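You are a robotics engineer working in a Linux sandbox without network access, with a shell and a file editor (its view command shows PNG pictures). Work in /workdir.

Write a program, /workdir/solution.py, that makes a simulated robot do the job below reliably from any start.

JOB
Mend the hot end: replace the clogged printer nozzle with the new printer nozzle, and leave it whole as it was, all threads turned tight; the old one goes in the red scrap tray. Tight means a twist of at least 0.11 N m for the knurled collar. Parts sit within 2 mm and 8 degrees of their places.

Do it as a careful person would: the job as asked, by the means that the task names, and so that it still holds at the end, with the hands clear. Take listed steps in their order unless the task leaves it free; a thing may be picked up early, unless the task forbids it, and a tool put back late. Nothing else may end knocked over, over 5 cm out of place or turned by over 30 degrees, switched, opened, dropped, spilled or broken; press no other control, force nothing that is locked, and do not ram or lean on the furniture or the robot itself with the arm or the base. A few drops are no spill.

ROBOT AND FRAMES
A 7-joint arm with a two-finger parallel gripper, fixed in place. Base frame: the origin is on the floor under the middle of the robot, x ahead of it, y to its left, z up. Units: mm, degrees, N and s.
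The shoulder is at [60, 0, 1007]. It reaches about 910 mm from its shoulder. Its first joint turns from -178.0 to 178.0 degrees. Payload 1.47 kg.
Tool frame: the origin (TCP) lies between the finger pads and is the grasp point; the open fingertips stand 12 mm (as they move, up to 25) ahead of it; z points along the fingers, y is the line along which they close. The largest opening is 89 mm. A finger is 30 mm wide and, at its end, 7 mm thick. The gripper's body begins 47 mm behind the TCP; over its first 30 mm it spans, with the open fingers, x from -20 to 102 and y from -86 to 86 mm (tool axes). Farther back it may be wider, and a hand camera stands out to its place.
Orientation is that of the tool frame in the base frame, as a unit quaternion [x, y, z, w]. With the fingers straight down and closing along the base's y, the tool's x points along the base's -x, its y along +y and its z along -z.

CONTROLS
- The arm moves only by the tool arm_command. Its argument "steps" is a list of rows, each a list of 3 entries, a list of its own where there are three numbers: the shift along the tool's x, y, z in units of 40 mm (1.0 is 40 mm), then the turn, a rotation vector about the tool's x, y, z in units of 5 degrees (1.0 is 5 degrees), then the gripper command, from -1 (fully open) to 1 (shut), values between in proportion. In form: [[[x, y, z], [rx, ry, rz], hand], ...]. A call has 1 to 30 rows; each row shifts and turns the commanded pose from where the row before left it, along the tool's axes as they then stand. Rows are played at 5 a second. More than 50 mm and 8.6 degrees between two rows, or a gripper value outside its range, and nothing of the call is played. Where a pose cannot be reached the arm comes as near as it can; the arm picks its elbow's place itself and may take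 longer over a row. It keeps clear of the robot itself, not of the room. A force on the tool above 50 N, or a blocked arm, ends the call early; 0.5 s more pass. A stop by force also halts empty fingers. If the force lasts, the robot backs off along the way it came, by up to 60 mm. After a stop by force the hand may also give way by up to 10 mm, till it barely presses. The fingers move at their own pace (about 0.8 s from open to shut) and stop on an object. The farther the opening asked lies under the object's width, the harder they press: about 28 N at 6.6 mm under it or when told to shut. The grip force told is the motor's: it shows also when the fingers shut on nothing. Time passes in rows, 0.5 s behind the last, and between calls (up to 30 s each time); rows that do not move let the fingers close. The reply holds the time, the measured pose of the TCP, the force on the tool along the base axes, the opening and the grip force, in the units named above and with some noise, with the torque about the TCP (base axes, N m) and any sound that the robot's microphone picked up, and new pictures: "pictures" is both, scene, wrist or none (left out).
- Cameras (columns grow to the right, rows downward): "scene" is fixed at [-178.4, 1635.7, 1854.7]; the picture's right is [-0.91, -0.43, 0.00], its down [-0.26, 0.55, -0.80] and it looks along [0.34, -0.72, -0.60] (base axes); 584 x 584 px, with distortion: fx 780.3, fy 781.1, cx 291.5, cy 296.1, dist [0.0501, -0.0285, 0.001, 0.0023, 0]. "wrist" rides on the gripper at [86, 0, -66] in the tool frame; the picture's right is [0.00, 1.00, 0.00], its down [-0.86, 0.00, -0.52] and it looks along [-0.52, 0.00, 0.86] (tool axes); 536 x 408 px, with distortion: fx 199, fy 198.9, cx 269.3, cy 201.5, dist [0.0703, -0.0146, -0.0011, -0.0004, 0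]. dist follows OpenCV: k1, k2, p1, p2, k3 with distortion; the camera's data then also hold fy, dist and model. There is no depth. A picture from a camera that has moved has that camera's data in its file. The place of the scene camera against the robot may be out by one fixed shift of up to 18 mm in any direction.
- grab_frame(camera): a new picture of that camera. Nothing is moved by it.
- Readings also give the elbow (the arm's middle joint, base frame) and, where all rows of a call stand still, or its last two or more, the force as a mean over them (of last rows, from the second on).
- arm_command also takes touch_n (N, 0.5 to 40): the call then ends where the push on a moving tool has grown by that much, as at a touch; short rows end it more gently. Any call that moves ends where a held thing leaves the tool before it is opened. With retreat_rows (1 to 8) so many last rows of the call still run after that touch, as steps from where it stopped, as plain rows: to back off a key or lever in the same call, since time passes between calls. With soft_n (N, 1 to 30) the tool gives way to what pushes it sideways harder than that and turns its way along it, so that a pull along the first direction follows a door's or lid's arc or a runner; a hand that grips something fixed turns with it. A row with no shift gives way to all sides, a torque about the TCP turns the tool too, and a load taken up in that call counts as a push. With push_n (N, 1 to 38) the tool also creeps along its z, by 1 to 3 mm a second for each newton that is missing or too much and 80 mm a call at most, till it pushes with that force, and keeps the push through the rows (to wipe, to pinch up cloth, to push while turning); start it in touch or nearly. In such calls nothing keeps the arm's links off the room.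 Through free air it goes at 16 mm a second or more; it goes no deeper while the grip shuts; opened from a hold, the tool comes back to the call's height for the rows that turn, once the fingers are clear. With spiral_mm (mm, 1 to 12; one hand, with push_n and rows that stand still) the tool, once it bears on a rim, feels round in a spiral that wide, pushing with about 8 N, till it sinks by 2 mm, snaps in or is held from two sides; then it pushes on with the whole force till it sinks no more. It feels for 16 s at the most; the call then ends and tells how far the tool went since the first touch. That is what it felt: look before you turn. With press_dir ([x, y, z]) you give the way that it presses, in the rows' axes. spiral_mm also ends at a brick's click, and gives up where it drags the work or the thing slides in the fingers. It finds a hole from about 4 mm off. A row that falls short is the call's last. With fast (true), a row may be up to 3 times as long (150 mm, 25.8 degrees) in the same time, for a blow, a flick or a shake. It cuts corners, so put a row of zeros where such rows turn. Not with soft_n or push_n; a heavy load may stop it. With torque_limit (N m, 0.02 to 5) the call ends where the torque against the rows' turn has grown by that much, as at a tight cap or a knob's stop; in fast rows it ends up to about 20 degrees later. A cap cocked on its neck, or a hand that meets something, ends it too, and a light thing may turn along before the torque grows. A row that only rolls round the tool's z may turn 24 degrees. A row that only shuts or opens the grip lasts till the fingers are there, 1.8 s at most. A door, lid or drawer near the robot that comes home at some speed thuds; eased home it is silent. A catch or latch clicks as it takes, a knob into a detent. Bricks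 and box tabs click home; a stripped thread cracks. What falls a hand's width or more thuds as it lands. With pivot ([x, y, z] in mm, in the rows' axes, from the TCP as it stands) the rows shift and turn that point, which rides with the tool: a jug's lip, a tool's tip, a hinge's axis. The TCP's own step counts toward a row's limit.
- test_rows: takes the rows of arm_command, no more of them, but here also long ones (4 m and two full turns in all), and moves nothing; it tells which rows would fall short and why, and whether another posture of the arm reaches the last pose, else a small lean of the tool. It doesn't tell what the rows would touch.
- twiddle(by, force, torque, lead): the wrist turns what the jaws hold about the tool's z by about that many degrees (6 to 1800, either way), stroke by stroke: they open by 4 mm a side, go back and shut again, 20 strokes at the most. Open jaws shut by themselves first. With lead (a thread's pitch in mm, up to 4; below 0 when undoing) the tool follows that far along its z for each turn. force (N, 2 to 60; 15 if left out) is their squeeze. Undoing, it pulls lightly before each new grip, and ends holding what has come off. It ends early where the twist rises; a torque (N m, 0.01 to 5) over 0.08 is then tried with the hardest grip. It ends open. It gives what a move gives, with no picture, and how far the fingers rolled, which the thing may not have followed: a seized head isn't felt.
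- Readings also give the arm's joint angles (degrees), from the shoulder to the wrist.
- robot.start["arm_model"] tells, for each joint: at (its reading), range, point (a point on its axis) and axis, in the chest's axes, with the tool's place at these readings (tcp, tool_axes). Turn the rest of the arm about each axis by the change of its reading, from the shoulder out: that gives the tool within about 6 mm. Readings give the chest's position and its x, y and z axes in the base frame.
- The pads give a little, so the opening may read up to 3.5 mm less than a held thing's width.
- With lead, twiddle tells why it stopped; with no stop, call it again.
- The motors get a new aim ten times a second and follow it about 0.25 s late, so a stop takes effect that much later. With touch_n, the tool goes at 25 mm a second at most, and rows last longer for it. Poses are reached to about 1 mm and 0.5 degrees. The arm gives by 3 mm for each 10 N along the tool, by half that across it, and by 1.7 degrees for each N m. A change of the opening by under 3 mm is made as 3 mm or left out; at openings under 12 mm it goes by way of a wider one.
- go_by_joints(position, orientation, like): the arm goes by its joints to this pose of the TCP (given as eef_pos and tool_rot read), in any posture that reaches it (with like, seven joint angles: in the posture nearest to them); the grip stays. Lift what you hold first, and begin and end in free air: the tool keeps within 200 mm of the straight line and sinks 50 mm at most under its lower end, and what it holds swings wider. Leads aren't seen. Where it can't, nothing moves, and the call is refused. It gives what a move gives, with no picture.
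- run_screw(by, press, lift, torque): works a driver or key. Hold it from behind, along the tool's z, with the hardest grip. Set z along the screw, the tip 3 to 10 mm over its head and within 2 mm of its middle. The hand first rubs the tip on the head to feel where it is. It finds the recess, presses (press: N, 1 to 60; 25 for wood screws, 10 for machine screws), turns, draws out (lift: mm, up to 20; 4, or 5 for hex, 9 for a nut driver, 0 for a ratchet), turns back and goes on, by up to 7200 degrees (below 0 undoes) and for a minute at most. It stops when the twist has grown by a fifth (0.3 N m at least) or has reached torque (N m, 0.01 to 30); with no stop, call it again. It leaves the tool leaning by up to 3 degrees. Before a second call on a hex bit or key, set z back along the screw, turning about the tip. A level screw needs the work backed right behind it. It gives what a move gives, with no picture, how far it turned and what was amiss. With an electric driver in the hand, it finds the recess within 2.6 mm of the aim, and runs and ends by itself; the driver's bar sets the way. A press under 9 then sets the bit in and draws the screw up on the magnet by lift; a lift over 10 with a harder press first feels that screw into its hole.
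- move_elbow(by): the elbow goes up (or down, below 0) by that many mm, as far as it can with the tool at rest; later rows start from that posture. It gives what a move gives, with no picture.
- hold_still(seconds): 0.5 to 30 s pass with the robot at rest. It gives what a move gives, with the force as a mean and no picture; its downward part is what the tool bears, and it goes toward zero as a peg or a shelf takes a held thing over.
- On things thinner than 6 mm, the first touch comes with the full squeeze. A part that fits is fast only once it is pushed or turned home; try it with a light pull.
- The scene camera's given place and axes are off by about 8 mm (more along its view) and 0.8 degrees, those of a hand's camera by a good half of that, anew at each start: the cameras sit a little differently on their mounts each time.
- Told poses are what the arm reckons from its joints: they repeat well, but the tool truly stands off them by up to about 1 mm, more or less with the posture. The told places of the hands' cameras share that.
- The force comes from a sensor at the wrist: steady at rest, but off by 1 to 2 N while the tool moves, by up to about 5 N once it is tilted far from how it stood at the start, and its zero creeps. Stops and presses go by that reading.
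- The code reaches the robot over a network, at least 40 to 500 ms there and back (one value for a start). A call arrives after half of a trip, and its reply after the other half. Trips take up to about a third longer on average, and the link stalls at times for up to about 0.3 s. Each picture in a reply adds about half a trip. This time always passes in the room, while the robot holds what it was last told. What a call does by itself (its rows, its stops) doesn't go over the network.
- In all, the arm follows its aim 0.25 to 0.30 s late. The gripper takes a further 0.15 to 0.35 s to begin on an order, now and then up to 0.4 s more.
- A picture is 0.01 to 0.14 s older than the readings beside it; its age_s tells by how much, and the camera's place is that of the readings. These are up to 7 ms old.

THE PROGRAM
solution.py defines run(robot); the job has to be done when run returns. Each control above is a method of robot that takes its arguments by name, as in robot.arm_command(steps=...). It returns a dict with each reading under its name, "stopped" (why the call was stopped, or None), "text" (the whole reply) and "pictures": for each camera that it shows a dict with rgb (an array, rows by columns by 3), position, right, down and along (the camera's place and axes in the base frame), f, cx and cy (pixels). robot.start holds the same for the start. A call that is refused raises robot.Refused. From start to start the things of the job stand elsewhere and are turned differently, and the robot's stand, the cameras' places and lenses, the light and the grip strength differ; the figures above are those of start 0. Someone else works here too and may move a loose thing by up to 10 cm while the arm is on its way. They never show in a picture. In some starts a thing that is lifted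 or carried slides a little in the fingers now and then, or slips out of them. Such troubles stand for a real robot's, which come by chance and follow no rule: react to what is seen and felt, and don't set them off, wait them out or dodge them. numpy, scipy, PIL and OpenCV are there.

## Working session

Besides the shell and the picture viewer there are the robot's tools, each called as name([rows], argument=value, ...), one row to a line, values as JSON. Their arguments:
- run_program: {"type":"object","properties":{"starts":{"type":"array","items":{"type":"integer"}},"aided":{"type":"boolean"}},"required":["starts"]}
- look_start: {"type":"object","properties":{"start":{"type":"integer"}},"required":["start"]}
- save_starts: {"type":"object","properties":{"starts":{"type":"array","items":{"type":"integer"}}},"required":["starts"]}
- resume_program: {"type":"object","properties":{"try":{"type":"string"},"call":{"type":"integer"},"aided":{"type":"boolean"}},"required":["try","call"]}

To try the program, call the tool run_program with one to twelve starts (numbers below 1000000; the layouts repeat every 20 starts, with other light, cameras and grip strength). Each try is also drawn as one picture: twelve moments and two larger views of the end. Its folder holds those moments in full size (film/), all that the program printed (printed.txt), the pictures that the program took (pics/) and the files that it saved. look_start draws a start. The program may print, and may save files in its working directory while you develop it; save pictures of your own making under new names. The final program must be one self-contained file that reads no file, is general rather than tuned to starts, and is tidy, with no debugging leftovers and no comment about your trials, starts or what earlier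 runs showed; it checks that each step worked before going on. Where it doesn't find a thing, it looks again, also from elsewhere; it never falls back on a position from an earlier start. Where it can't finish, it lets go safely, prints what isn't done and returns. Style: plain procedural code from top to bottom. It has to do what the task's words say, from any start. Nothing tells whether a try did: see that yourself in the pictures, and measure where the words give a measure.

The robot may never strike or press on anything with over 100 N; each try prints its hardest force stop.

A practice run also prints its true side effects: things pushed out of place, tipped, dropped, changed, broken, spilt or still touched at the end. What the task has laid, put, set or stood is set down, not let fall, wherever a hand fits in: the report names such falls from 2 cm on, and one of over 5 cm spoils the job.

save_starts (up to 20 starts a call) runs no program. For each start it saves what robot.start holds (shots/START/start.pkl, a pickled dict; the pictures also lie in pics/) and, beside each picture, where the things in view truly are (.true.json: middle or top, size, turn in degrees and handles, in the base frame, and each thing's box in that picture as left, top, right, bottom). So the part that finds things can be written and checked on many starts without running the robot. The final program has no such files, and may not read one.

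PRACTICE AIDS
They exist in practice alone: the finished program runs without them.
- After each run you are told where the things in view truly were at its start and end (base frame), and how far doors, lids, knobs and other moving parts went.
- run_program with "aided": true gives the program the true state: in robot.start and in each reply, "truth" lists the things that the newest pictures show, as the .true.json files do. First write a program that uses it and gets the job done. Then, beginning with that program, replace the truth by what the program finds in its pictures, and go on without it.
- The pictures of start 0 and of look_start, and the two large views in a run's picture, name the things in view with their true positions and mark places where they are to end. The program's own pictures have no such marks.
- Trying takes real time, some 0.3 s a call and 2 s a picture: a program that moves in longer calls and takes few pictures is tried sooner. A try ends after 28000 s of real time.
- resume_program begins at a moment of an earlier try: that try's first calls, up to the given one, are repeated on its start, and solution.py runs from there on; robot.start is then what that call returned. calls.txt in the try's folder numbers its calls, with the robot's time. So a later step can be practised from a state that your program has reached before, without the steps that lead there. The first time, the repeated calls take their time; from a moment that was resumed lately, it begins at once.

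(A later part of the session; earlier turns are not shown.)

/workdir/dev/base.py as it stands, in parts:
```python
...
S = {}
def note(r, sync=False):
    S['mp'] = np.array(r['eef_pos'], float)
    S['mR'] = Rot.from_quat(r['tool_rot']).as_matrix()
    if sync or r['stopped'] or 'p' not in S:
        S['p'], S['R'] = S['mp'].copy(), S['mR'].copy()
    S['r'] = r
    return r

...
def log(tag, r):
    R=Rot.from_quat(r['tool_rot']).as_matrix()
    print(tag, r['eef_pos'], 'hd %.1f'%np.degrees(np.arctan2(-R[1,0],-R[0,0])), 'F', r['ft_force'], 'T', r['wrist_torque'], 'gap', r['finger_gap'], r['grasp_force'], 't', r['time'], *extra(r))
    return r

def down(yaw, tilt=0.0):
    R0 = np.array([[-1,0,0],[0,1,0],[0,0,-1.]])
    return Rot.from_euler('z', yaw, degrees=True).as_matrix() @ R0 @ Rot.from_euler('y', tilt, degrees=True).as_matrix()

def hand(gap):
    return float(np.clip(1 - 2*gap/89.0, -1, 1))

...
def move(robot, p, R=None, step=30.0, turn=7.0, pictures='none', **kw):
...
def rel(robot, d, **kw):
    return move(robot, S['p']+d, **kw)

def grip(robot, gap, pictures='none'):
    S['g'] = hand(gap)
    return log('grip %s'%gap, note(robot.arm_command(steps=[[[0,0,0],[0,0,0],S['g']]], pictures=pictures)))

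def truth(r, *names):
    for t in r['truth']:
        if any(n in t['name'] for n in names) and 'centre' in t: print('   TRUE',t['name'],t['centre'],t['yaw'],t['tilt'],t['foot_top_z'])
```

View /workdir/dev/m.png

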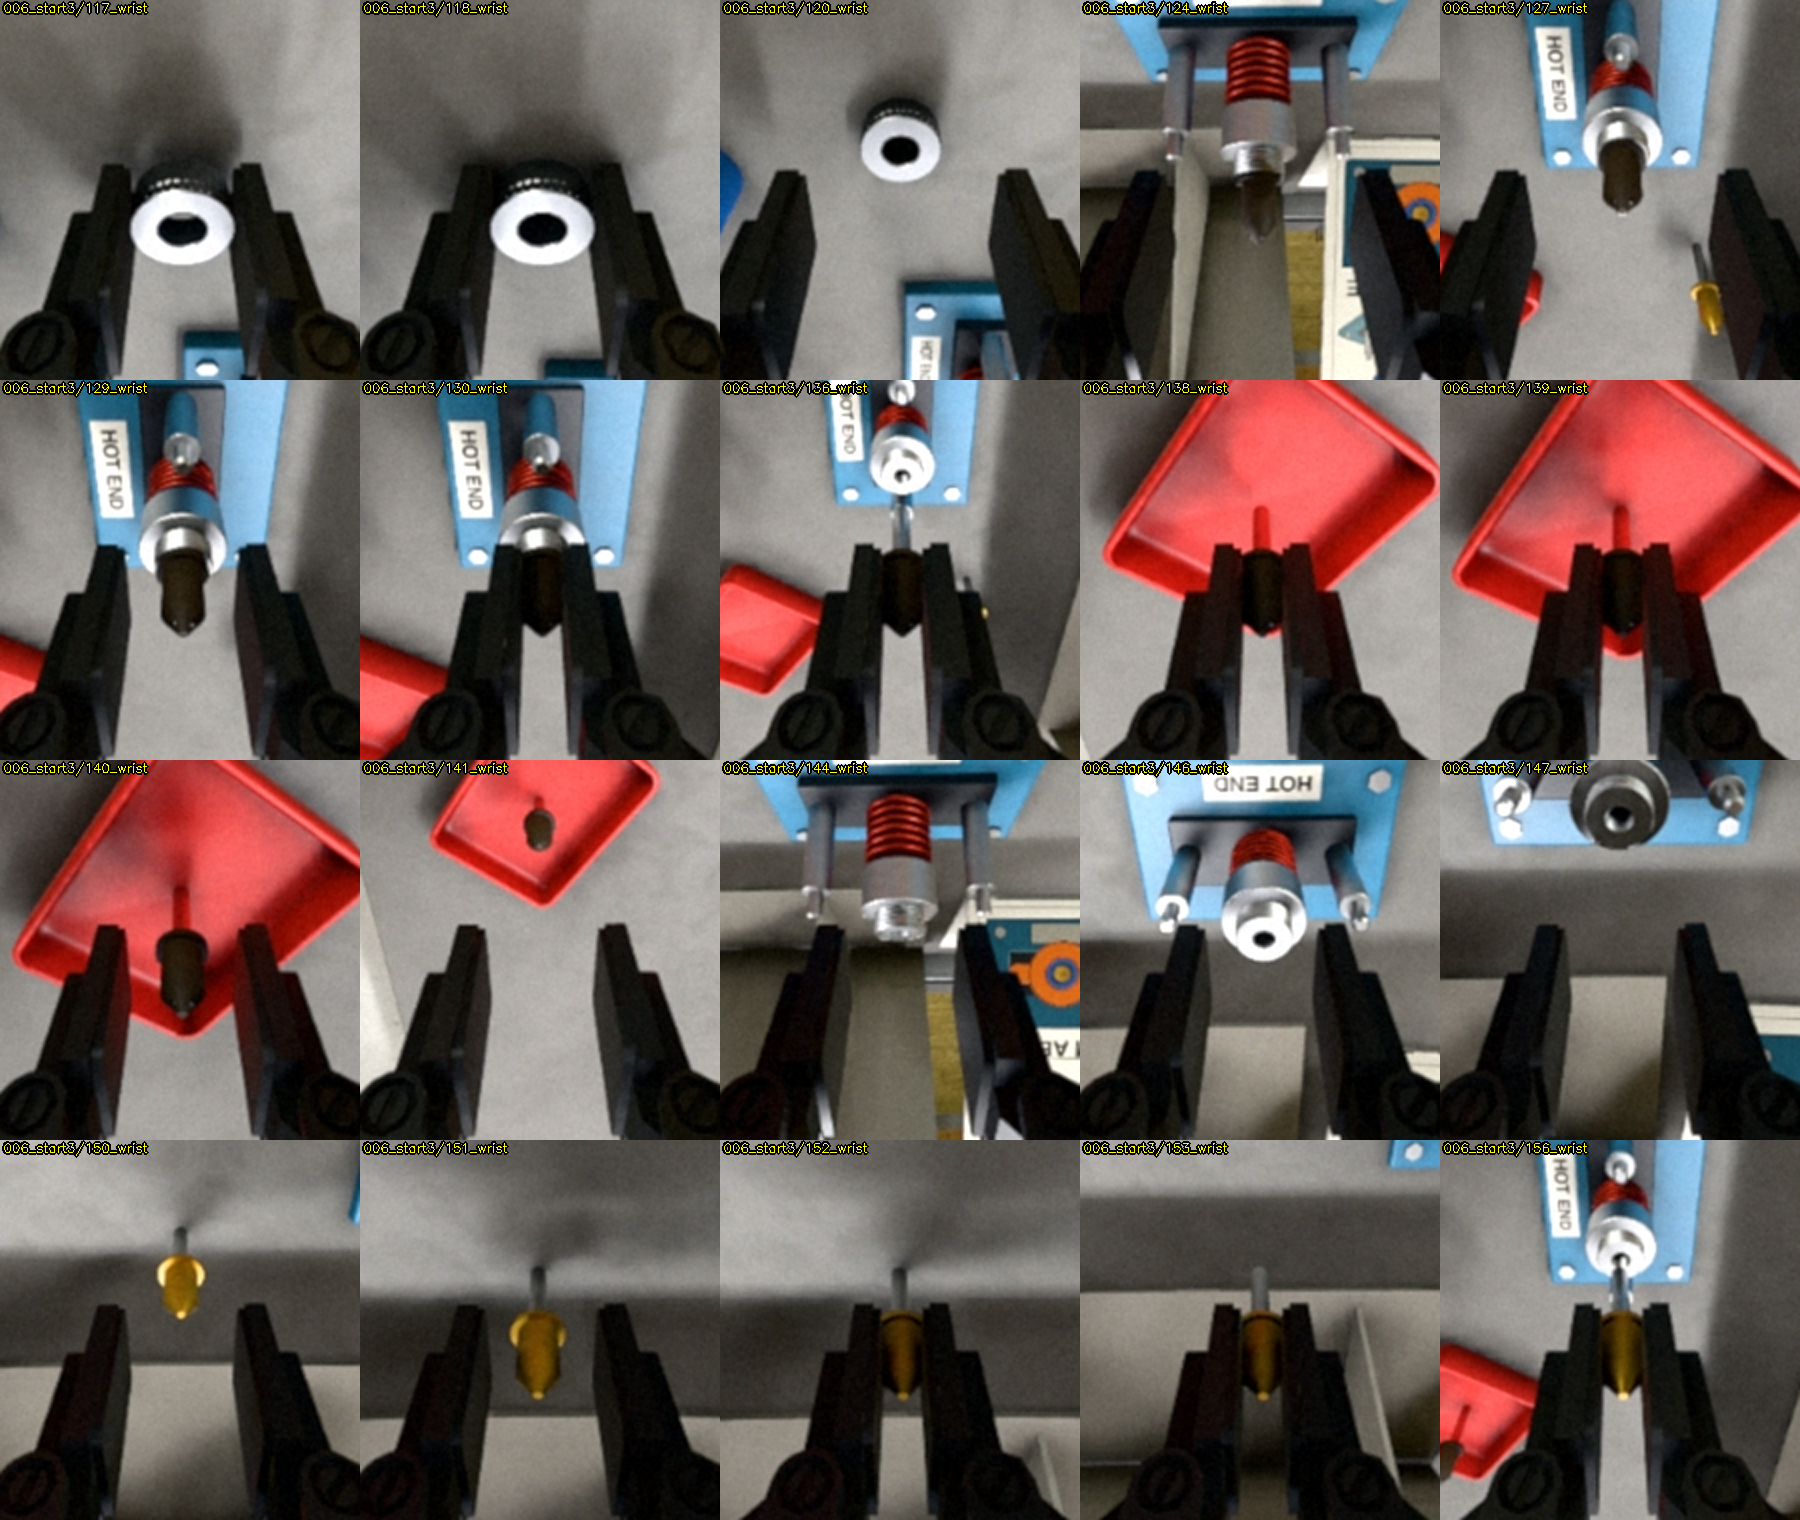

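```bash
cd /workdir; tail -1 runs/006_start3/calls.txt; cat > dev/e5.py <<'E'
def run(robot):
    r = note(robot.start)
    S['g'] = hand(3)
    R=down(-90)
    r=move(robot,[460,300,858],R,step=3,pictures='wrist'); truth(r,'new')
    r=move(robot,[460,300,820],R,step=2,touch_n=4,pictures='wrist'); truth(r,'new')
    r=grip(robot,30,pictures='wrist'); truth(r,'new')
    move(robot,[460,300,880],R)
    grip(robot,50)
    move(robot,[419,441,880])
    move(robot,[419,441,758],step=20)
    r=grip(robot,20,pictures='wrist'); truth(r,'collar')
    move(robot,[419,441,880])
    move(robot,[460,300,880])
    r=move(robot,[460,300,845],pictures='wrist'); truth(r,'collar')
    r=move(robot,[460,300,815],R,step=1.5,touch_n=4,pictures='wrist'); truth(r,'collar')
    for i in range(6):
        r=log('tw',note(robot.twiddle(by=360,force=20,torque=0.2,lead=1.0),True))
        g=robot.grab_frame(camera='wrist')
        truth(g,'collar','new')
        if r['stopped']: break
    S['g']=hand(42)
    move(robot,[460,300,880],R)
    grip(robot,60)
    move(robot,[339,420,880])
    move(robot,[339,420,763],step=20)
    r=grip(robot,28,pictures='wrist'); truth(r,'sock')
    move(robot,[339,420,880])
    move(robot,[460,300,880])
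    r=move(robot,[460,300,856],pictures='wrist'); truth(r,'sock')
    r=move(robot,[460,300,805],R,step=2,touch_n=8,pictures='wrist'); truth(r,'sock')
    r=grip(robot,55,pictures='wrist'); truth(r,'sock')
    move(robot,[460,300,880],R)
    grip(robot,70)
    move(robot,[341,301,880])
    move(robot,[341,301,774],step=20)
    r=grip(robot,38,pictures='wrist'); truth(r,'duct')
    move(robot,[341,301,880])
    move(robot,[460,300,880])
    r=move(robot,[460,300,842],pictures='wrist'); truth(r,'duct')
    for i in range(16):
        r=rel(robot,[0,0,-2],pictures='wrist'); truth(r,'duct')
        if r['ft_force'][2]>30: break
    r=grip(robot,70,pictures='wrist'); truth(r,'duct')
    move(robot,[460,300,900],R)
E
cat dev/base.py dev/e5.py > solution.py
```

```text
127 293.2 s arm_command
```

resume_program(try="006_start3", call=127, aided=true)

```text
start 3: the program ran to its end; ended at 451 s after 54 calls; force stops 0; side effects: none; picture: runs/007_start3/film.png
truly, at the start (base frame, mm): new printer nozzle middle [506.0, 177.0, 756.0], turned 8.0 degrees; blue silicone sock middle [460.0, 300.0, 791.0], turned -90.0 degrees; orange cooling duct middle [460.0, 300.0, 798.0], turned -90.0 degrees; clogged printer nozzle middle [460.0, 300.0, 793.0], turned -90.0 degrees; red scrap tray top [351.0, 134.0, 734.0], turned -126.0 degrees; red scrap tray middle [351.0, 134.0, 741.0], turned -126.0 degrees; nozzle stand middle [470.0, 560.0, 748.0], turned -90.0 degrees
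truly, at the end (base frame, mm): new printer nozzle middle [460.0, 300.0, 793.0], turned -77.0 degrees; blue silicone sock middle [460.0, 300.0, 791.0], turned -97.0 degrees; orange cooling duct middle [460.0, 300.0, 799.0], turned -90.0 degrees; clogged printer nozzle middle [350.0, 134.0, 760.0], turned -90.0 degrees; red scrap tray top [351.0, 134.0, 734.0], turned -126.0 degrees; red scrap tray middle [351.0, 134.0, 741.0], turned -126.0 degrees; nozzle stand middle [470.0, 560.0, 748.0], turned -90.0 degrees; control unit leaflet middle [681.0, 115.0, 863.0], turned 90.0 degrees; hot end leaflet middle [700.0, 528.0, 850.0], turned -92.0 degrees
t 439.4
   TRUE orange cooling duct [459.0, 300.0, 806.0] -90.0 0 [788.0, 824.0]
move [460. 300. 830.] [460.2, 300.0, 829.2] hd -90.0 F [0.8, -0.4, 0.5] T [0.0, -0.01, -0.03] gap 48.1 24.7 t 440.2
   TRUE orange cooling duct [460.0, 300.0, 802.0] -90.0 0 [784.0, 820.0]
move [460. 300. 828.] [460.1, 300.1, 828.3] hd -90.0 F [0.6, 0.5, 0.3] T [-0.07, -0.01, -0.02] gap 48.1 24.8 t 441.0
   TRUE orange cooling duct [460.0, 300.0, 801.0] -90.0 0 [783.0, 819.0]
move [460. 300. 826.] [460.3, 300.1, 826.0] hd -90.0 F [0.2, 0.3, -0.2] T [-0.05, -0.03, -0.02] gap 48.1 24.6 t 441.8
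   TRUE orange cooling duct [460.0, 300.0, 799.0] -90.0 0 [781.0, 817.0]
move [460. 300. 824.] [460.6, 300.3, 825.7] hd -90.0 F [-0.1, 0.1, 3.3] T [-0.11, 0.11, -0.01] gap 48.1 24.2 t 442.6
   TRUE orange cooling duct [460.0, 300.0, 799.0] -90.0 0 [781.0, 817.0]
move [460. 300. 822.] [460.7, 300.3, 825.6] hd -90.0 F [-0.5, -0.5, 7.0] T [-0.09, 0.19, -0.03] gap 48.1 24.3 t 443.4
   TRUE orange cooling duct [460.0, 300.0, 799.0] -90.0 0 [781.0, 817.0]
move [460. 300. 820.] [460.8, 300.3, 825.5] hd -90.2 F [-2.2, -1.5, 10.6] T [-0.13, 0.23, -0.06] gap 48.1 24.3 t 444.2
   TRUE orange cooling duct [460.0, 300.0, 799.0] -90.0 0 [781.0, 817.0]
move [460. 300. 818.] [460.7, 300.4, 825.5] hd -90.2 F [-3.0, -3.6, 14.2] T [-0.15, 0.21, -0.07] gap 48.1 25.1 t 445.1
   TRUE orange cooling duct [460.0, 300.0, 799.0] -90.0 0 [781.0, 817.0]
move [460. 300. 816.] [460.8, 300.4, 825.4] hd -90.2 F [-3.9, -4.3, 16.4] T [-0.14, 0.19, -0.05] gap 48.1 24.7 t 445.9
   TRUE orange cooling duct [460.0, 300.0, 799.0] -90.0 0 [781.0, 816.0]
move [460. 300. 814.] [460.7, 300.4, 824.4] hd -90.2 F [-4.9, -4.4, 18.5] T [-0.19, 0.16, -0.02] gap 47.5 24.8 t 446.7
   TRUE orange cooling duct [460.0, 300.0, 799.0] -90.0 0 [781.0, 817.0]
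move [460. 300. 812.] [460.9, 301.1, 822.5] hd -90.0 F [-5.0, -3.5, 18.8] T [-0.1, 0.14, -0.02] gap 47.5 24.6 t 447.5
   TRUE orange cooling duct [460.0, 300.0, 799.0] -90.0 0 [781.0, 817.0]
move [460. 300. 810.] [460.8, 301.6, 820.5] hd -90.0 F [-4.8, -3.2, 18.5] T [-0.09, 0.16, 0.0] gap 47.5 25.7 t 448.3
   TRUE orange cooling duct [460.0, 300.0, 799.0] -90.0 0 [781.0, 817.0]
grip 70 [460.7, 301.6, 820.6] hd -90.0 F [-0.1, 0.2, 0.3] T [-0.02, -0.02, -0.01] gap 69.7 0.0 t 450.0 mean force: [0.03, 0.08, 0.59]
   TRUE orange cooling duct [460.0, 300.0, 799.0] -90.0 0 [781.0, 817.0]
move [460 300 900] [459.1, 299.5, 899.3] hd -90.0 F [0.0, 0.0, -0.2] T [-0.01, 0.0, -0.01] gap 69.7 0.0 t 451.2
```

```bash
cd /workdir; cut -c1-250 runs/007_start3/printed.txt | head -58
```

```text
move [460 300 858] [459.8, 300.2, 857.8] hd -90.0 F [0.1, 0.0, -0.6] T [0.0, 0.02, 0.0] gap 11.6 20.3 t 294.2
   TRUE new printer nozzle [459.0, 300.0, 823.0] -77.0 1 [796.0, 850.0]
move [460 300 820] [460.2, 300.4, 827.1] hd -90.0 F [-0.2, 0.1, 0.5] T [-0.05, -0.01, 0.0] gap 11.6 20.0 t 298.5 stopped in row 18: the force on the tool changed by as much as was asked; the commanded pose now lies on the row's line, as far along as 
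   TRUE new printer nozzle [460.0, 300.0, 793.0] -77.0 0 [766.0, 819.0]
grip 30 [460.1, 300.3, 827.1] hd -90.0 F [0.2, 0.5, 0.0] T [-0.06, 0.03, 0.0] gap 29.7 0.0 t 299.9 mean force: [0.05, 0.38, 0.09]
   TRUE new printer nozzle [460.0, 300.0, 793.0] -77.0 0 [766.0, 819.0]
move [460 300 880] [459.4, 299.3, 880.0] hd -90.0 F [0.1, 0.0, -0.1] T [0.0, 0.02, -0.01] gap 29.7 0.1 t 300.9
grip 50 [459.5, 299.2, 880.0] hd -90.0 F [0.3, 0.4, 0.0] T [-0.04, 0.05, -0.01] gap 49.7 0.1 t 302.1 mean force: [0.31, 0.15, -0.03]
move [419 441 880] [418.7, 440.5, 879.6] hd -90.0 F [0.2, 0.0, -0.2] T [0.01, 0.02, 0.0] gap 49.7 0.1 t 303.8
move [419 441 758] [418.7, 440.9, 757.8] hd -90.0 F [0.1, 0.2, 0.4] T [-0.03, 0.0, 0.0] gap 49.7 0.1 t 305.8
grip 20 [418.5, 440.8, 757.9] hd -90.0 F [0.0, -0.2, 0.2] T [0.03, 0.0, -0.01] gap 28.1 21.4 t 307.1 mean force: [0.05, -0.17, 0.24]
   TRUE knurled collar [418.0, 441.0, 737.0] -89.0 0 [730.0, 743.0]
move [419 441 880] [418.3, 440.1, 879.6] hd -90.0 F [0.3, 0.1, -0.2] T [-0.01, 0.04, -0.02] gap 28.1 21.2 t 308.7
move [460 300 880] [459.6, 299.1, 879.8] hd -90.0 F [0.1, 0.4, -0.2] T [-0.05, 0.02, -0.01] gap 28.1 20.8 t 310.3
move [460 300 845] [459.7, 299.4, 844.8] hd -90.0 F [-0.3, -0.1, 0.2] T [0.02, -0.06, -0.01] gap 28.1 20.7 t 311.3
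   TRUE knurled collar [459.0, 300.0, 824.0] -89.0 0 [817.0, 830.0]
move [460 300 815] [460.5, 299.7, 820.4] hd -90.0 F [0.7, 0.4, 0.2] T [-0.01, 0.03, -0.01] gap 28.1 27.4 t 315.6 stopped in row 18: the force on the tool changed by as much as was asked; the commanded pose now lies on the row's line, as far along as 
   TRUE knurled collar [460.0, 300.0, 799.0] -89.0 0 [792.0, 805.0]
tw [460.7, 299.3, 819.2] hd 89.5 F [0.6, 0.2, 0.0] T [-0.02, 0.08, -0.01] gap 42.1 0.0 t 335.9 mean force: [0.48, 0.3, 0.1] fingers rolled: 360.0 strokes: 3
   TRUE new printer nozzle [460.0, 300.0, 793.0] -77.0 0 [766.0, 819.0]
   TRUE knurled collar [460.0, 300.0, 798.0] -90.0 0 [791.0, 804.0]
tw [460.6, 299.5, 818.6] hd 89.4 F [0.2, 0.7, 0.4] T [-0.09, 0.04, -0.01] gap 42.1 0.1 t 365.0 mean force: [0.07, 0.58, 0.24] fingers rolled: 360.0 strokes: 3
   TRUE new printer nozzle [460.0, 300.0, 793.0] -77.0 0 [766.0, 819.0]
   TRUE knurled collar [460.0, 300.0, 797.0] -90.0 0 [790.0, 803.0]
tw [460.6, 299.4, 817.9] hd 148.3 F [-0.3, 0.4, 0.1] T [-0.06, -0.04, -0.01] gap 42.1 0.1 t 402.7 mean force: [0.07, 0.36, -0.14] fingers rolled: 317.0 strokes: 4 stopped: the twist at the wrist rose to the torque asked for
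   TRUE new printer nozzle [460.0, 300.0, 793.0] -77.0 0 [766.0, 819.0]
   TRUE knurled collar [460.0, 300.0, 796.0] -88.0 0 [789.0, 802.0]
move [460 300 880] [460.3, 299.4, 881.0] hd -90.1 F [-0.1, 0.1, 0.1] T [-0.02, -0.03, -0.01] gap 42.1 0.2 t 406.9
grip 60 [460.4, 299.4, 880.9] hd -90.1 F [-0.2, 0.2, -0.1] T [-0.03, -0.04, -0.02] gap 59.9 0.1 t 408.1 mean force: [0.02, 0.19, -0.2]
move [339 420 880] [339.2, 420.0, 880.5] hd -90.1 F [0.0, -0.1, 0.2] T [0.02, -0.01, -0.01] gap 59.9 0.0 t 409.9
move [339 420 763] [339.2, 420.3, 764.0] hd -90.1 F [-0.1, 0.5, 0.3] T [-0.06, -0.02, -0.01] gap 59.9 0.1 t 411.7
grip 28 [339.3, 420.0, 763.9] hd -90.1 F [0.0, 0.3, 0.4] T [-0.08, 0.02, -0.01] gap 29.7 4.3 t 413.0 mean force: [-0.08, 0.35, 0.36]
   TRUE blue silicone sock [338.0, 420.0, 745.0] -96.0 0 [730.0, 759.0]
move [339 420 880] [339.2, 419.6, 880.6] hd -90.1 F [0.2, -0.2, -1.0] T [0.03, 0.03, -0.01] gap 29.7 3.9 t 414.4
move [460 300 880] [460.6, 299.7, 880.6] hd -90.0 F [0.4, 0.4, -0.1] T [-0.05, 0.07, -0.01] gap 29.7 3.8 t 416.2
move [460 300 856] [461.0, 299.9, 857.5] hd -90.1 F [0.3, 0.3, 0.0] T [-0.04, 0.03, -0.01] gap 29.7 3.7 t 417.0
   TRUE blue silicone sock [460.0, 301.0, 838.0] -96.0 0 [823.0, 852.0]
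move [460 300 805] [461.0, 299.7, 809.9] hd -90.1 F [0.0, -0.1, 1.1] T [-0.03, 0.05, -0.01] gap 35.6 19.8 t 423.0 stopped in row 26: the force on the tool changed by as much as was asked; the commanded pose now lies on the row's line, as far along as
   TRUE blue silicone sock [460.0, 300.0, 791.0] -97.0 0 [776.0, 805.0]
grip 55 [461.0, 299.7, 809.9] hd -90.1 F [0.0, 0.1, 0.5] T [-0.01, 0.0, 0.0] gap 54.8 0.2 t 424.2 mean force: [0.26, 0.14, 0.52]
   TRUE blue silicone sock [460.0, 300.0, 791.0] -97.0 0 [776.0, 805.0]
move [460 300 880] [459.8, 300.1, 880.5] hd -90.1 F [-0.1, 0.7, -0.4] T [-0.1, -0.04, 0.01] gap 54.8 0.0 t 425.4
grip 70 [459.8, 300.3, 879.7] hd -90.1 F [-0.2, 0.4, -0.1] T [-0.06, -0.04, -0.01] gap 69.9 0.1 t 426.8 mean force: [-0.2, 0.38, -0.21]
move [341 301 880] [340.0, 301.0, 880.7] hd -90.2 F [-0.1, -0.1, 0.4] T [0.01, 0.0, -0.01] gap 69.9 0.0 t 428.1
move [341 301 774] [339.9, 300.8, 773.4] hd -90.2 F [-0.3, -0.1, -0.2] T [0.0, -0.03, -0.01] gap 69.9 0.0 t 429.9
grip 38 [339.8, 301.0, 774.7] hd -90.2 F [0.0, 0.0, 0.6] T [-0.04, 0.05, -0.02] gap 48.1 25.0 t 431.3 mean force: [-0.11, 0.05, 0.28]
   TRUE orange cooling duct [339.0, 301.0, 748.0] -90.0 0 [730.0, 766.0]
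move [341 301 880] [340.3, 301.5, 880.3] hd -90.2 F [0.1, 0.4, -0.3] T [-0.06, 0.01, -0.01] gap 48.1 24.6 t 432.9
move [460 300 880] [460.4, 299.7, 879.3] hd -90.2 F [0.1, -0.2, -0.3] T [0.03, 0.0, -0.01] gap 48.1 24.4 t 434.4
move [460 300 842] [459.8, 300.4, 842.2] hd -90.0 F [0.2, 0.0, 0.0] T [0.0, 0.04, -0.01] gap 48.1 24.3 t 435.4
   TRUE orange cooling duct [459.0, 300.0, 815.0] -90.0 0 [798.0, 833.0]
move [460. 300. 840.] [459.8, 300.7, 839.7] hd -90.0 F [0.1, 0.4, -0.6] T [-0.05, 0.02, -0.01] gap 48.1 24.5 t 436.1
   TRUE orange cooling duct [459.0, 300.0, 813.0] -90.0 0 [795.0, 831.0]
move [460. 300. 838.] [459.7, 300.5, 837.7] hd -90.0 F [0.0, -0.2, -0.1] T [0.03, -0.01, -0.01] gap 48.1 24.2 t 437.0
   TRUE orange cooling duct [459.0, 300.0, 811.0] -90.0 0 [793.0, 828.0]
move [460. 300. 836.] [459.5, 300.5, 835.4] hd -90.0 F [-0.1, 0.1, -0.5] T [0.0, -0.02, 0.0] gap 48.1 25.0 t 437.8
   TRUE orange cooling duct [459.0, 300.0, 809.0] -90.0 0 [791.0, 827.0]
move [460. 300. 834.] [459.4, 300.2, 834.3] hd -90.0 F [0.2, 0.2, -0.2] T [-0.03, 0.01, 0.0] gap 48.1 24.2 t 438.6
```

```bash
cd /workdir; tail -1 runs/007_start3/calls.txt; cat > dev/e6.py <<'E'
def run(robot):
    r = note(robot.start)
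    R=down(-90)
    grip(robot,26)
    r=move(robot,[460,300,850],R,pictures='wrist'); truth(r,'duct')
    r=move(robot,[460,300,830],R,step=2,touch_n=3,pictures='wrist'); truth(r,'duct')
    for i in range(16):
        r=rel(robot,[0,0,-1.5],pictures='wrist'); truth(r,'duct')
        if r['ft_force'][2]>40: break
    move(robot,[460,300,870],R)
    grip(robot,70)
    move(robot,[460,300,823],R)
    grip(robot,38)
    for i in range(3): r=rel(robot,[0,0,1.0],pictures='wrist'); truth(r,'duct')
    grip(robot,70)
    move(robot,[460,300,900],R)
    print(r['text'])
E
cat dev/base.py dev/e6.py > solution.py
```

```text
181 451.2 s arm_command
```

resume_program(try="007_start3", call=181, aided=true)

```text
start 3: the program ran to its end; ended at 485 s after 28 calls; force stops 0; side effects: none; picture: runs/008_start3/film.png
truly, at the start (base frame, mm): new printer nozzle middle [506.0, 177.0, 756.0], turned 8.0 degrees; blue silicone sock middle [460.0, 300.0, 791.0], turned -90.0 degrees; orange cooling duct middle [460.0, 300.0, 798.0], turned -90.0 degrees; clogged printer nozzle middle [460.0, 300.0, 793.0], turned -90.0 degrees; red scrap tray top [351.0, 134.0, 734.0], turned -126.0 degrees; red scrap tray middle [351.0, 134.0, 741.0], turned -126.0 degrees; nozzle stand middle [470.0, 560.0, 748.0], turned -90.0 degrees
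truly, at the end (base frame, mm): new printer nozzle middle [460.0, 300.0, 793.0], turned -77.0 degrees; blue silicone sock middle [460.0, 301.0, 791.0], turned -98.0 degrees; orange cooling duct middle [460.0, 300.0, 798.0], turned -90.0 degrees; clogged printer nozzle middle [350.0, 134.0, 760.0], turned -90.0 degrees; red scrap tray top [351.0, 134.0, 734.0], turned -126.0 degrees; red scrap tray middle [351.0, 134.0, 741.0], turned -126.0 degrees; nozzle stand middle [470.0, 560.0, 748.0], turned -90.0 degrees; control unit leaflet middle [681.0, 115.0, 863.0], turned 90.0 degrees; hot end leaflet middle [700.0, 528.0, 850.0], turned -92.0 degrees
301.4 839. ] [464.3, 301.5, 840.6] hd -90.1 F [-3.0, -2.6, 7.9] T [-0.16, 0.18, 0.0] gap 24.0 0.4 t 470.7
   TRUE orange cooling duct [460.0, 300.0, 798.0] -90.0 0 [780.0, 815.0]
move [464.1 301.4 837.5] [464.3, 301.5, 840.6] hd -90.1 F [-2.9, -2.1, 9.0] T [-0.16, 0.17, -0.01] gap 24.0 1.0 t 471.6
   TRUE orange cooling duct [460.0, 300.0, 798.0] -90.0 0 [780.0, 815.0]
move [464.1 301.4 836. ] [464.4, 301.5, 840.6] hd -90.1 F [-3.9, -2.8, 12.6] T [-0.24, 0.25, -0.01] gap 24.0 0.9 t 472.4
   TRUE orange cooling duct [460.0, 300.0, 798.0] -90.0 0 [780.0, 815.0]
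move [464.1 301.4 834.5] [464.5, 301.5, 840.6] hd -90.1 F [-4.5, -3.6, 14.5] T [-0.22, 0.29, -0.01] gap 24.3 1.7 t 473.2
   TRUE orange cooling duct [460.0, 300.0, 798.0] -90.0 0 [780.0, 815.0]
move [460 300 870] [460.0, 300.1, 868.4] hd -90.1 F [0.2, 0.1, -0.2] T [-0.02, 0.04, -0.02] gap 26.5 0.0 t 474.7
grip 70 [460.5, 299.8, 868.4] hd -90.2 F [0.4, 0.1, 0.1] T [-0.01, 0.05, -0.01] gap 69.7 0.0 t 476.1 mean force: [0.34, 0.1, -0.03]
move [460 300 823] [460.6, 300.2, 821.9] hd -90.2 F [0.6, 0.4, 0.4] T [-0.05, 0.09, -0.02] gap 69.9 0.0 t 477.1
grip 38 [460.5, 299.9, 821.7] hd -90.2 F [1.1, 0.1, 0.8] T [-0.01, 0.08, -0.02] gap 47.5 24.8 t 478.4 mean force: [0.64, 0.01, 0.59]
move [460. 300. 824.] [460.5, 299.9, 821.7] hd -90.2 F [1.7, 0.8, 0.7] T [0.02, 0.02, -0.02] gap 47.5 24.5 t 479.2
   TRUE orange cooling duct [460.0, 300.0, 798.0] -90.0 0 [780.0, 815.0]
move [460. 300. 825.] [460.5, 299.9, 821.7] hd -90.2 F [1.6, 0.8, -2.6] T [0.02, 0.04, -0.02] gap 47.5 24.8 t 480.8
   TRUE orange cooling duct [460.0, 300.0, 798.0] -90.0 0 [780.0, 815.0]
move [460. 300. 826.] [460.5, 299.9, 821.7] hd -90.2 F [1.4, 1.3, -5.5] T [0.01, -0.05, -0.02] gap 47.5 23.9 t 481.6
   TRUE orange cooling duct [460.0, 300.0, 798.0] -90.0 0 [780.0, 815.0]
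grip 70 [460.5, 299.9, 820.8] hd -90.2 F [0.5, 0.0, 0.7] T [0.0, 0.07, -0.01] gap 69.7 0.0 t 484.2 mean force: [0.17, -0.07, -0.04]
move [460 300 900] [459.9, 299.4, 898.1] hd -90.2 F [0.5, -0.3, -0.3] T [0.03, 0.07, -0.02] gap 69.7 0.1 t 485.4
time: 481.6
eef_pos: [460.5, 299.9, 821.7]
tool_rot: [0.708, 0.706, 0.002, 0.001]
ft_force: [1.4, 1.3, -5.5]
wrist_torque: [0.01, -0.05, -0.02]
finger_gap: 47.5
grasp_force: 23.9
joint angles: [40.0, 17.2, -3.3, 120.9, 1.4, 41.7, -54.0]
elbow: [167.1, 86.0, 1271.2]
joints allow a turn about the tool's z of: [270.0, -130.0]
chest position: [0.1, 0.2, 1007.0]
chest axes: [[1.0, 0.0, -0.0002], [0.0, 1.0, -0.0001], [0.0002, 0.0001, 1.0]]
```

```bash
cd /workdir; cut -c1-200 runs/008_start3/printed.txt | grep -v TRUE| head -17
```

```text
grip 26 [459.9, 300.3, 903.6] hd -90.2 F [0.2, 0.3, 0.2] T [-0.04, 0.02, -0.02] gap 25.7 0.1 t 453.2 mean force: [0.14, 0.15, 0.08]
move [460 300 850] [459.9, 300.2, 849.4] hd -90.0 F [-0.1, -0.1, 0.0] T [0.01, -0.02, -0.01] gap 25.7 0.0 t 454.2
move [460 300 830] [459.9, 299.8, 841.9] hd -90.2 F [-0.1, -0.2, 0.9] T [0.03, -0.03, 0.0] gap 25.7 0.0 t 455.9 stopped in row 6: the force on the tool changed by as much as was asked; the commanded p
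move [459.9 299.8 840.4] [460.2, 300.0, 841.8] hd -90.0 F [-0.3, -0.7, 3.9] T [0.03, 0.05, 0.0] gap 25.7 0.1 t 456.8
move [459.9 299.8 838.9] [460.4, 300.0, 841.7] hd -90.0 F [-1.7, -1.8, 6.0] T [0.02, 0.1, 0.0] gap 25.7 0.3 t 457.6
move [459.9 299.8 837.4] [460.3, 300.0, 841.7] hd -90.0 F [-1.4, -1.1, 7.2] T [0.01, 0.09, 0.0] gap 25.7 0.3 t 458.4
move [459.9 299.8 835.9] [460.6, 300.2, 841.5] hd -90.0 F [-3.6, -3.2, 11.2] T [-0.07, 0.21, 0.01] gap 26.5 1.4 t 459.2
move [459.9 299.8 834.4] [460.5, 300.2, 841.5] hd -90.0 F [-3.5, -2.5, 12.9] T [-0.11, 0.23, 0.0] gap 26.5 1.8 t 460.0
move [459.9 299.8 832.9] [460.7, 300.2, 841.4] hd -90.0 F [-5.0, -4.0, 16.7] T [-0.13, 0.35, -0.02] gap 26.7 2.8 t 460.8
move [459.9 299.8 831.4] [460.8, 300.2, 841.4] hd -90.0 F [-5.1, -4.4, 18.4] T [-0.12, 0.39, -0.02] gap 26.7 3.4 t 461.6
move [459.9 299.8 829.9] [462.8, 301.1, 840.2] hd -90.1 F [-2.4, -2.6, 17.2] T [-0.1, 0.17, 0.0] gap 27.3 1.5 t 463.8 heard: snap
move [459.9 299.8 828.4] [463.2, 301.0, 840.4] hd -90.2 F [-2.0, -4.2, 19.6] T [-0.25, 0.19, 0.02] gap 25.9 1.8 t 465.3
move [459.9 299.8 826.9] [463.2, 301.0, 840.4] hd -90.2 F [-2.4, -3.8, 22.4] T [-0.31, 0.23, 0.03] gap 25.9 2.3 t 466.1
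move [459.9 299.8 825.4] [463.8, 301.2, 840.3] hd -90.1 F [-3.3, -4.3, 24.3] T [-0.36, 0.27, 0.02] gap 25.9 2.3 t 466.9
move [459.9 299.8 823.9] [464.1, 301.4, 840.5] hd -90.0 F [-1.6, -1.0, 5.1] T [-0.11, 0.11, 0.01] gap 23.5 0.1 t 469.9 stopped in row 1: the held thing left the tool; the commanded pose is now the mea
move [464.1 301.4 839. ] [464.3, 301.5, 840.6] hd -90.1 F [-3.0, -2.6, 7.9] T [-0.16, 0.18, 0.0] gap 24.0 0.4 t 470.7
move [464.1 301.4 837.5] [464.3, 301.5, 840.6] hd -90.1 F [-2.9, -2.1, 9.0] T [-0.16, 0.17, -0.01] gap 24.0 1.0 t 471.6
```

```bash
cd /workdir; cat > dev/layout.py <<'E'
import pickle, json, numpy as np, cv2
def cam_project(p,P):
    R=np.array([p['right'],p['down'],p['along']]); X=(P-p['position'])@R.T
    x,y=X[...,0]/X[...,2],X[...,1]/X[...,2]; k1,k2,p1,p2,k3=p['dist']; r2=x*x+y*y; g=1+r2*(k1+r2*(k2+r2*k3))
    return np.stack([p['f']*(x*g+2*p1*x*y+p2*(r2+2*x*x))+p['cx'],p['fy']*(y*g+p1*(r2+2*y*y)+2*p2*x*y)+p['cy']],-1)
ims=[]
for i in range(20):
    d=pickle.load(open(f'shots/{i}/start.pkl','rb'))
    th={}
    for c in('scene','wrist'):
        for t in json.load(open(f'shots/{i}/pics/000_{c}.true.json'))['things']:
            if 'centre' in t: th[t['name']]=t
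    H=np.array(th['orange cooling duct']['centre'][:2]); a=np.radians(th['orange cooling duct']['yaw'])
    Rm=np.array([[np.cos(a),-np.sin(a)],[np.sin(a),np.cos(a)]])
    loc=lambda p: np.round((np.array(p[:2])-H)@Rm)
    n=th['new printer nozzle']['centre']
    print(i,'shoulder',loc([60,0]),'tcp',loc(d['eef_pos']),'reachH',round(np.hypot(H[0]-60,H[1])),'noz',loc(n),'reachN',round(np.hypot(n[0]-60,n[1])),'tray',loc(th['red scrap tray']['centre']) if 'red scrap tray' in th else None, d['pictures']['wrist']['dist'],d['pictures']['wrist']['cx'])
    if i in(2,8,13,16):
        gx,gy=np.meshgrid(np.arange(-550,650,1.5),np.arange(350,-400,-1.5))
        P=np.dstack([np.dstack([gx,gy])@Rm.T+H,np.full(gx.shape,730.)])
        uv=cam_project(d['pictures']['scene'],P).astype(np.float32)
        im=cv2.remap(d['pictures']['scene']['rgb'],uv[...,0],uv[...,1],cv2.INTER_LINEAR)[:,:,::-1].copy()
        for x in range(-500,650,100): cv2.line(im,(int((x+550)/1.5),0),(int((x+550)/1.5),500),(0,255,0) if x else (0,0,255),1)
        for y in range(-300,350,100): cv2.line(im,(0,int((350-y)/1.5)),(800,int((350-y)/1.5)),(0,255,0) if y else (0,0,255),1)
        ims.append(im)
cv2.imwrite('dev/m.png',np.vstack([np.hstack(ims[:2]),np.hstack(ims[2:])]))
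E
python3 dev/layout.py
```

```text
0 shoulder [ 400. -400.] tcp [  78. -306.] reachH 566 noz [-367. -113.] reachN 819 tray [283. -53.] [ 0.0703 -0.0146 -0.0011 -0.0004  0.    ] 269.3
1 shoulder [ 243. -568.] tcp [ -50. -212.] reachH 617 noz [-142.  -94.] reachN 610 tray [ 281. -105.] [ 0.0703 -0.0146 -0.0011 -0.0004  0.    ] 269.3
2 shoulder [ 492. -468.] tcp [308. -46.] reachH 679 noz [-72.  62.] reachN 774 tray [262. -20.] [ 0.0703 -0.0146 -0.0011 -0.0004  0.    ] 269.3
3 shoulder [ 300. -400.] tcp [ -12. -153.] reachH 500 noz [123.  46.] reachN 480 tray [ 166. -109.] [ 0.0703 -0.0146 -0.0011 -0.0004  0.    ] 269.3
4 shoulder [ 350. -500.] tcp [429. -32.] reachH 610 noz [-154.  -72.] reachN 661 tray [209.  11.] [ 0.0703 -0.0146 -0.0011 -0.0004  0.    ] 269.3
5 shoulder [-107. -618.] tcp [-392. -215.] reachH 627 noz [-93.  98.] reachN 716 tray None [ 0.0703 -0.0146 -0.0011 -0.0004  0.    ] 269.3
6 shoulder [ 350. -350.] tcp [ -43. -215.] reachH 495 noz [-131. -124.] reachN 531 tray [ 247. -130.] [ 0.0703 -0.0146 -0.0011 -0.0004  0.    ] 269.3
7 shoulder [ 300. -400.] tcp [ -56. -228.] reachH 500 noz [-84. -37.] reachN 528 tray None [ 0.0703 -0.0146 -0.0011 -0.0004  0.    ] 269.3
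8 shoulder [ 400. -400.] tcp [ 305. -103.] reachH 566 noz [-252.   70.] reachN 804 tray [248.  42.] [ 0.0703 -0.0146 -0.0011 -0.0004  0.    ] 269.3
9 shoulder [ 342. -468.] tcp [417. -63.] reachH 580 noz [  53. -153.] reachN 427 tray [ 248. -100.] [ 0.0703 -0.0146 -0.0011 -0.0004  0.    ] 269.3
10 shoulder [ 142. -467.] tcp [268.  -3.] reachH 489 noz [-121.   -6.] reachN 531 tray [265. -40.] [ 0.0703 -0.0146 -0.0011 -0.0004  0.    ] 269.3
11 shoulder [ 350. -400.] tcp [ -36. -336.] reachH 532 noz [-89.  39.] reachN 621 tray None [ 0.0703 -0.0146 -0.0011 -0.0004  0.    ] 269.3
12 shoulder [ -90. -560.] tcp [ -54. -215.] reachH 567 noz [-140.  -12.] reachN 550 tray None [ 0.0703 -0.0146 -0.0011 -0.0004  0.    ] 269.3
13 shoulder [ 243. -568.] tcp [224. -77.] reachH 617 noz [-154.   -6.] reachN 688 tray [242. -17.] [ 0.0703 -0.0146 -0.0011 -0.0004  0.    ] 269.3
14 shoulder [ 290. -460.] tcp [ 114. -183.] reachH 544 noz [-182.  -66.] reachN 615 tray [301. -37.] [ 0.0703 -0.0146 -0.0011 -0.0004  0.    ] 269.3
15 shoulder [ 290. -460.] tcp [  19. -100.] reachH 544 noz [ -89. -102.] reachN 521 tray [198. -56.] [ 0.0703 -0.0146 -0.0011 -0.0004  0.    ] 269.3
16 shoulder [ 500. -350.] tcp [209. -50.] reachH 610 noz [  22. -159.] reachN 515 tray [ 206. -102.] [ 0.0703 -0.0146 -0.0011 -0.0004  0.    ] 269.3
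17 shoulder [ 290. -460.] tcp [-141. -386.] reachH 544 noz [-108.  -37.] reachN 581 tray None [ 0.0703 -0.0146 -0.0011 -0.0004  0.    ] 269.3
18 shoulder [ 308. -467.] tcp [ -64. -421.] reachH 560 noz [-54. -66.] reachN 540 tray None [ 0.0703 -0.0146 -0.0011 -0.0004  0.    ] 269.3
19 shoulder [ 400. -350.] tcp [238.  42.] reachH 532 noz [107.  83.] reachN 523 tray [310. -72.] [ 0.0703 -0.0146 -0.0011 -0.0004  0.    ] 269.3
```

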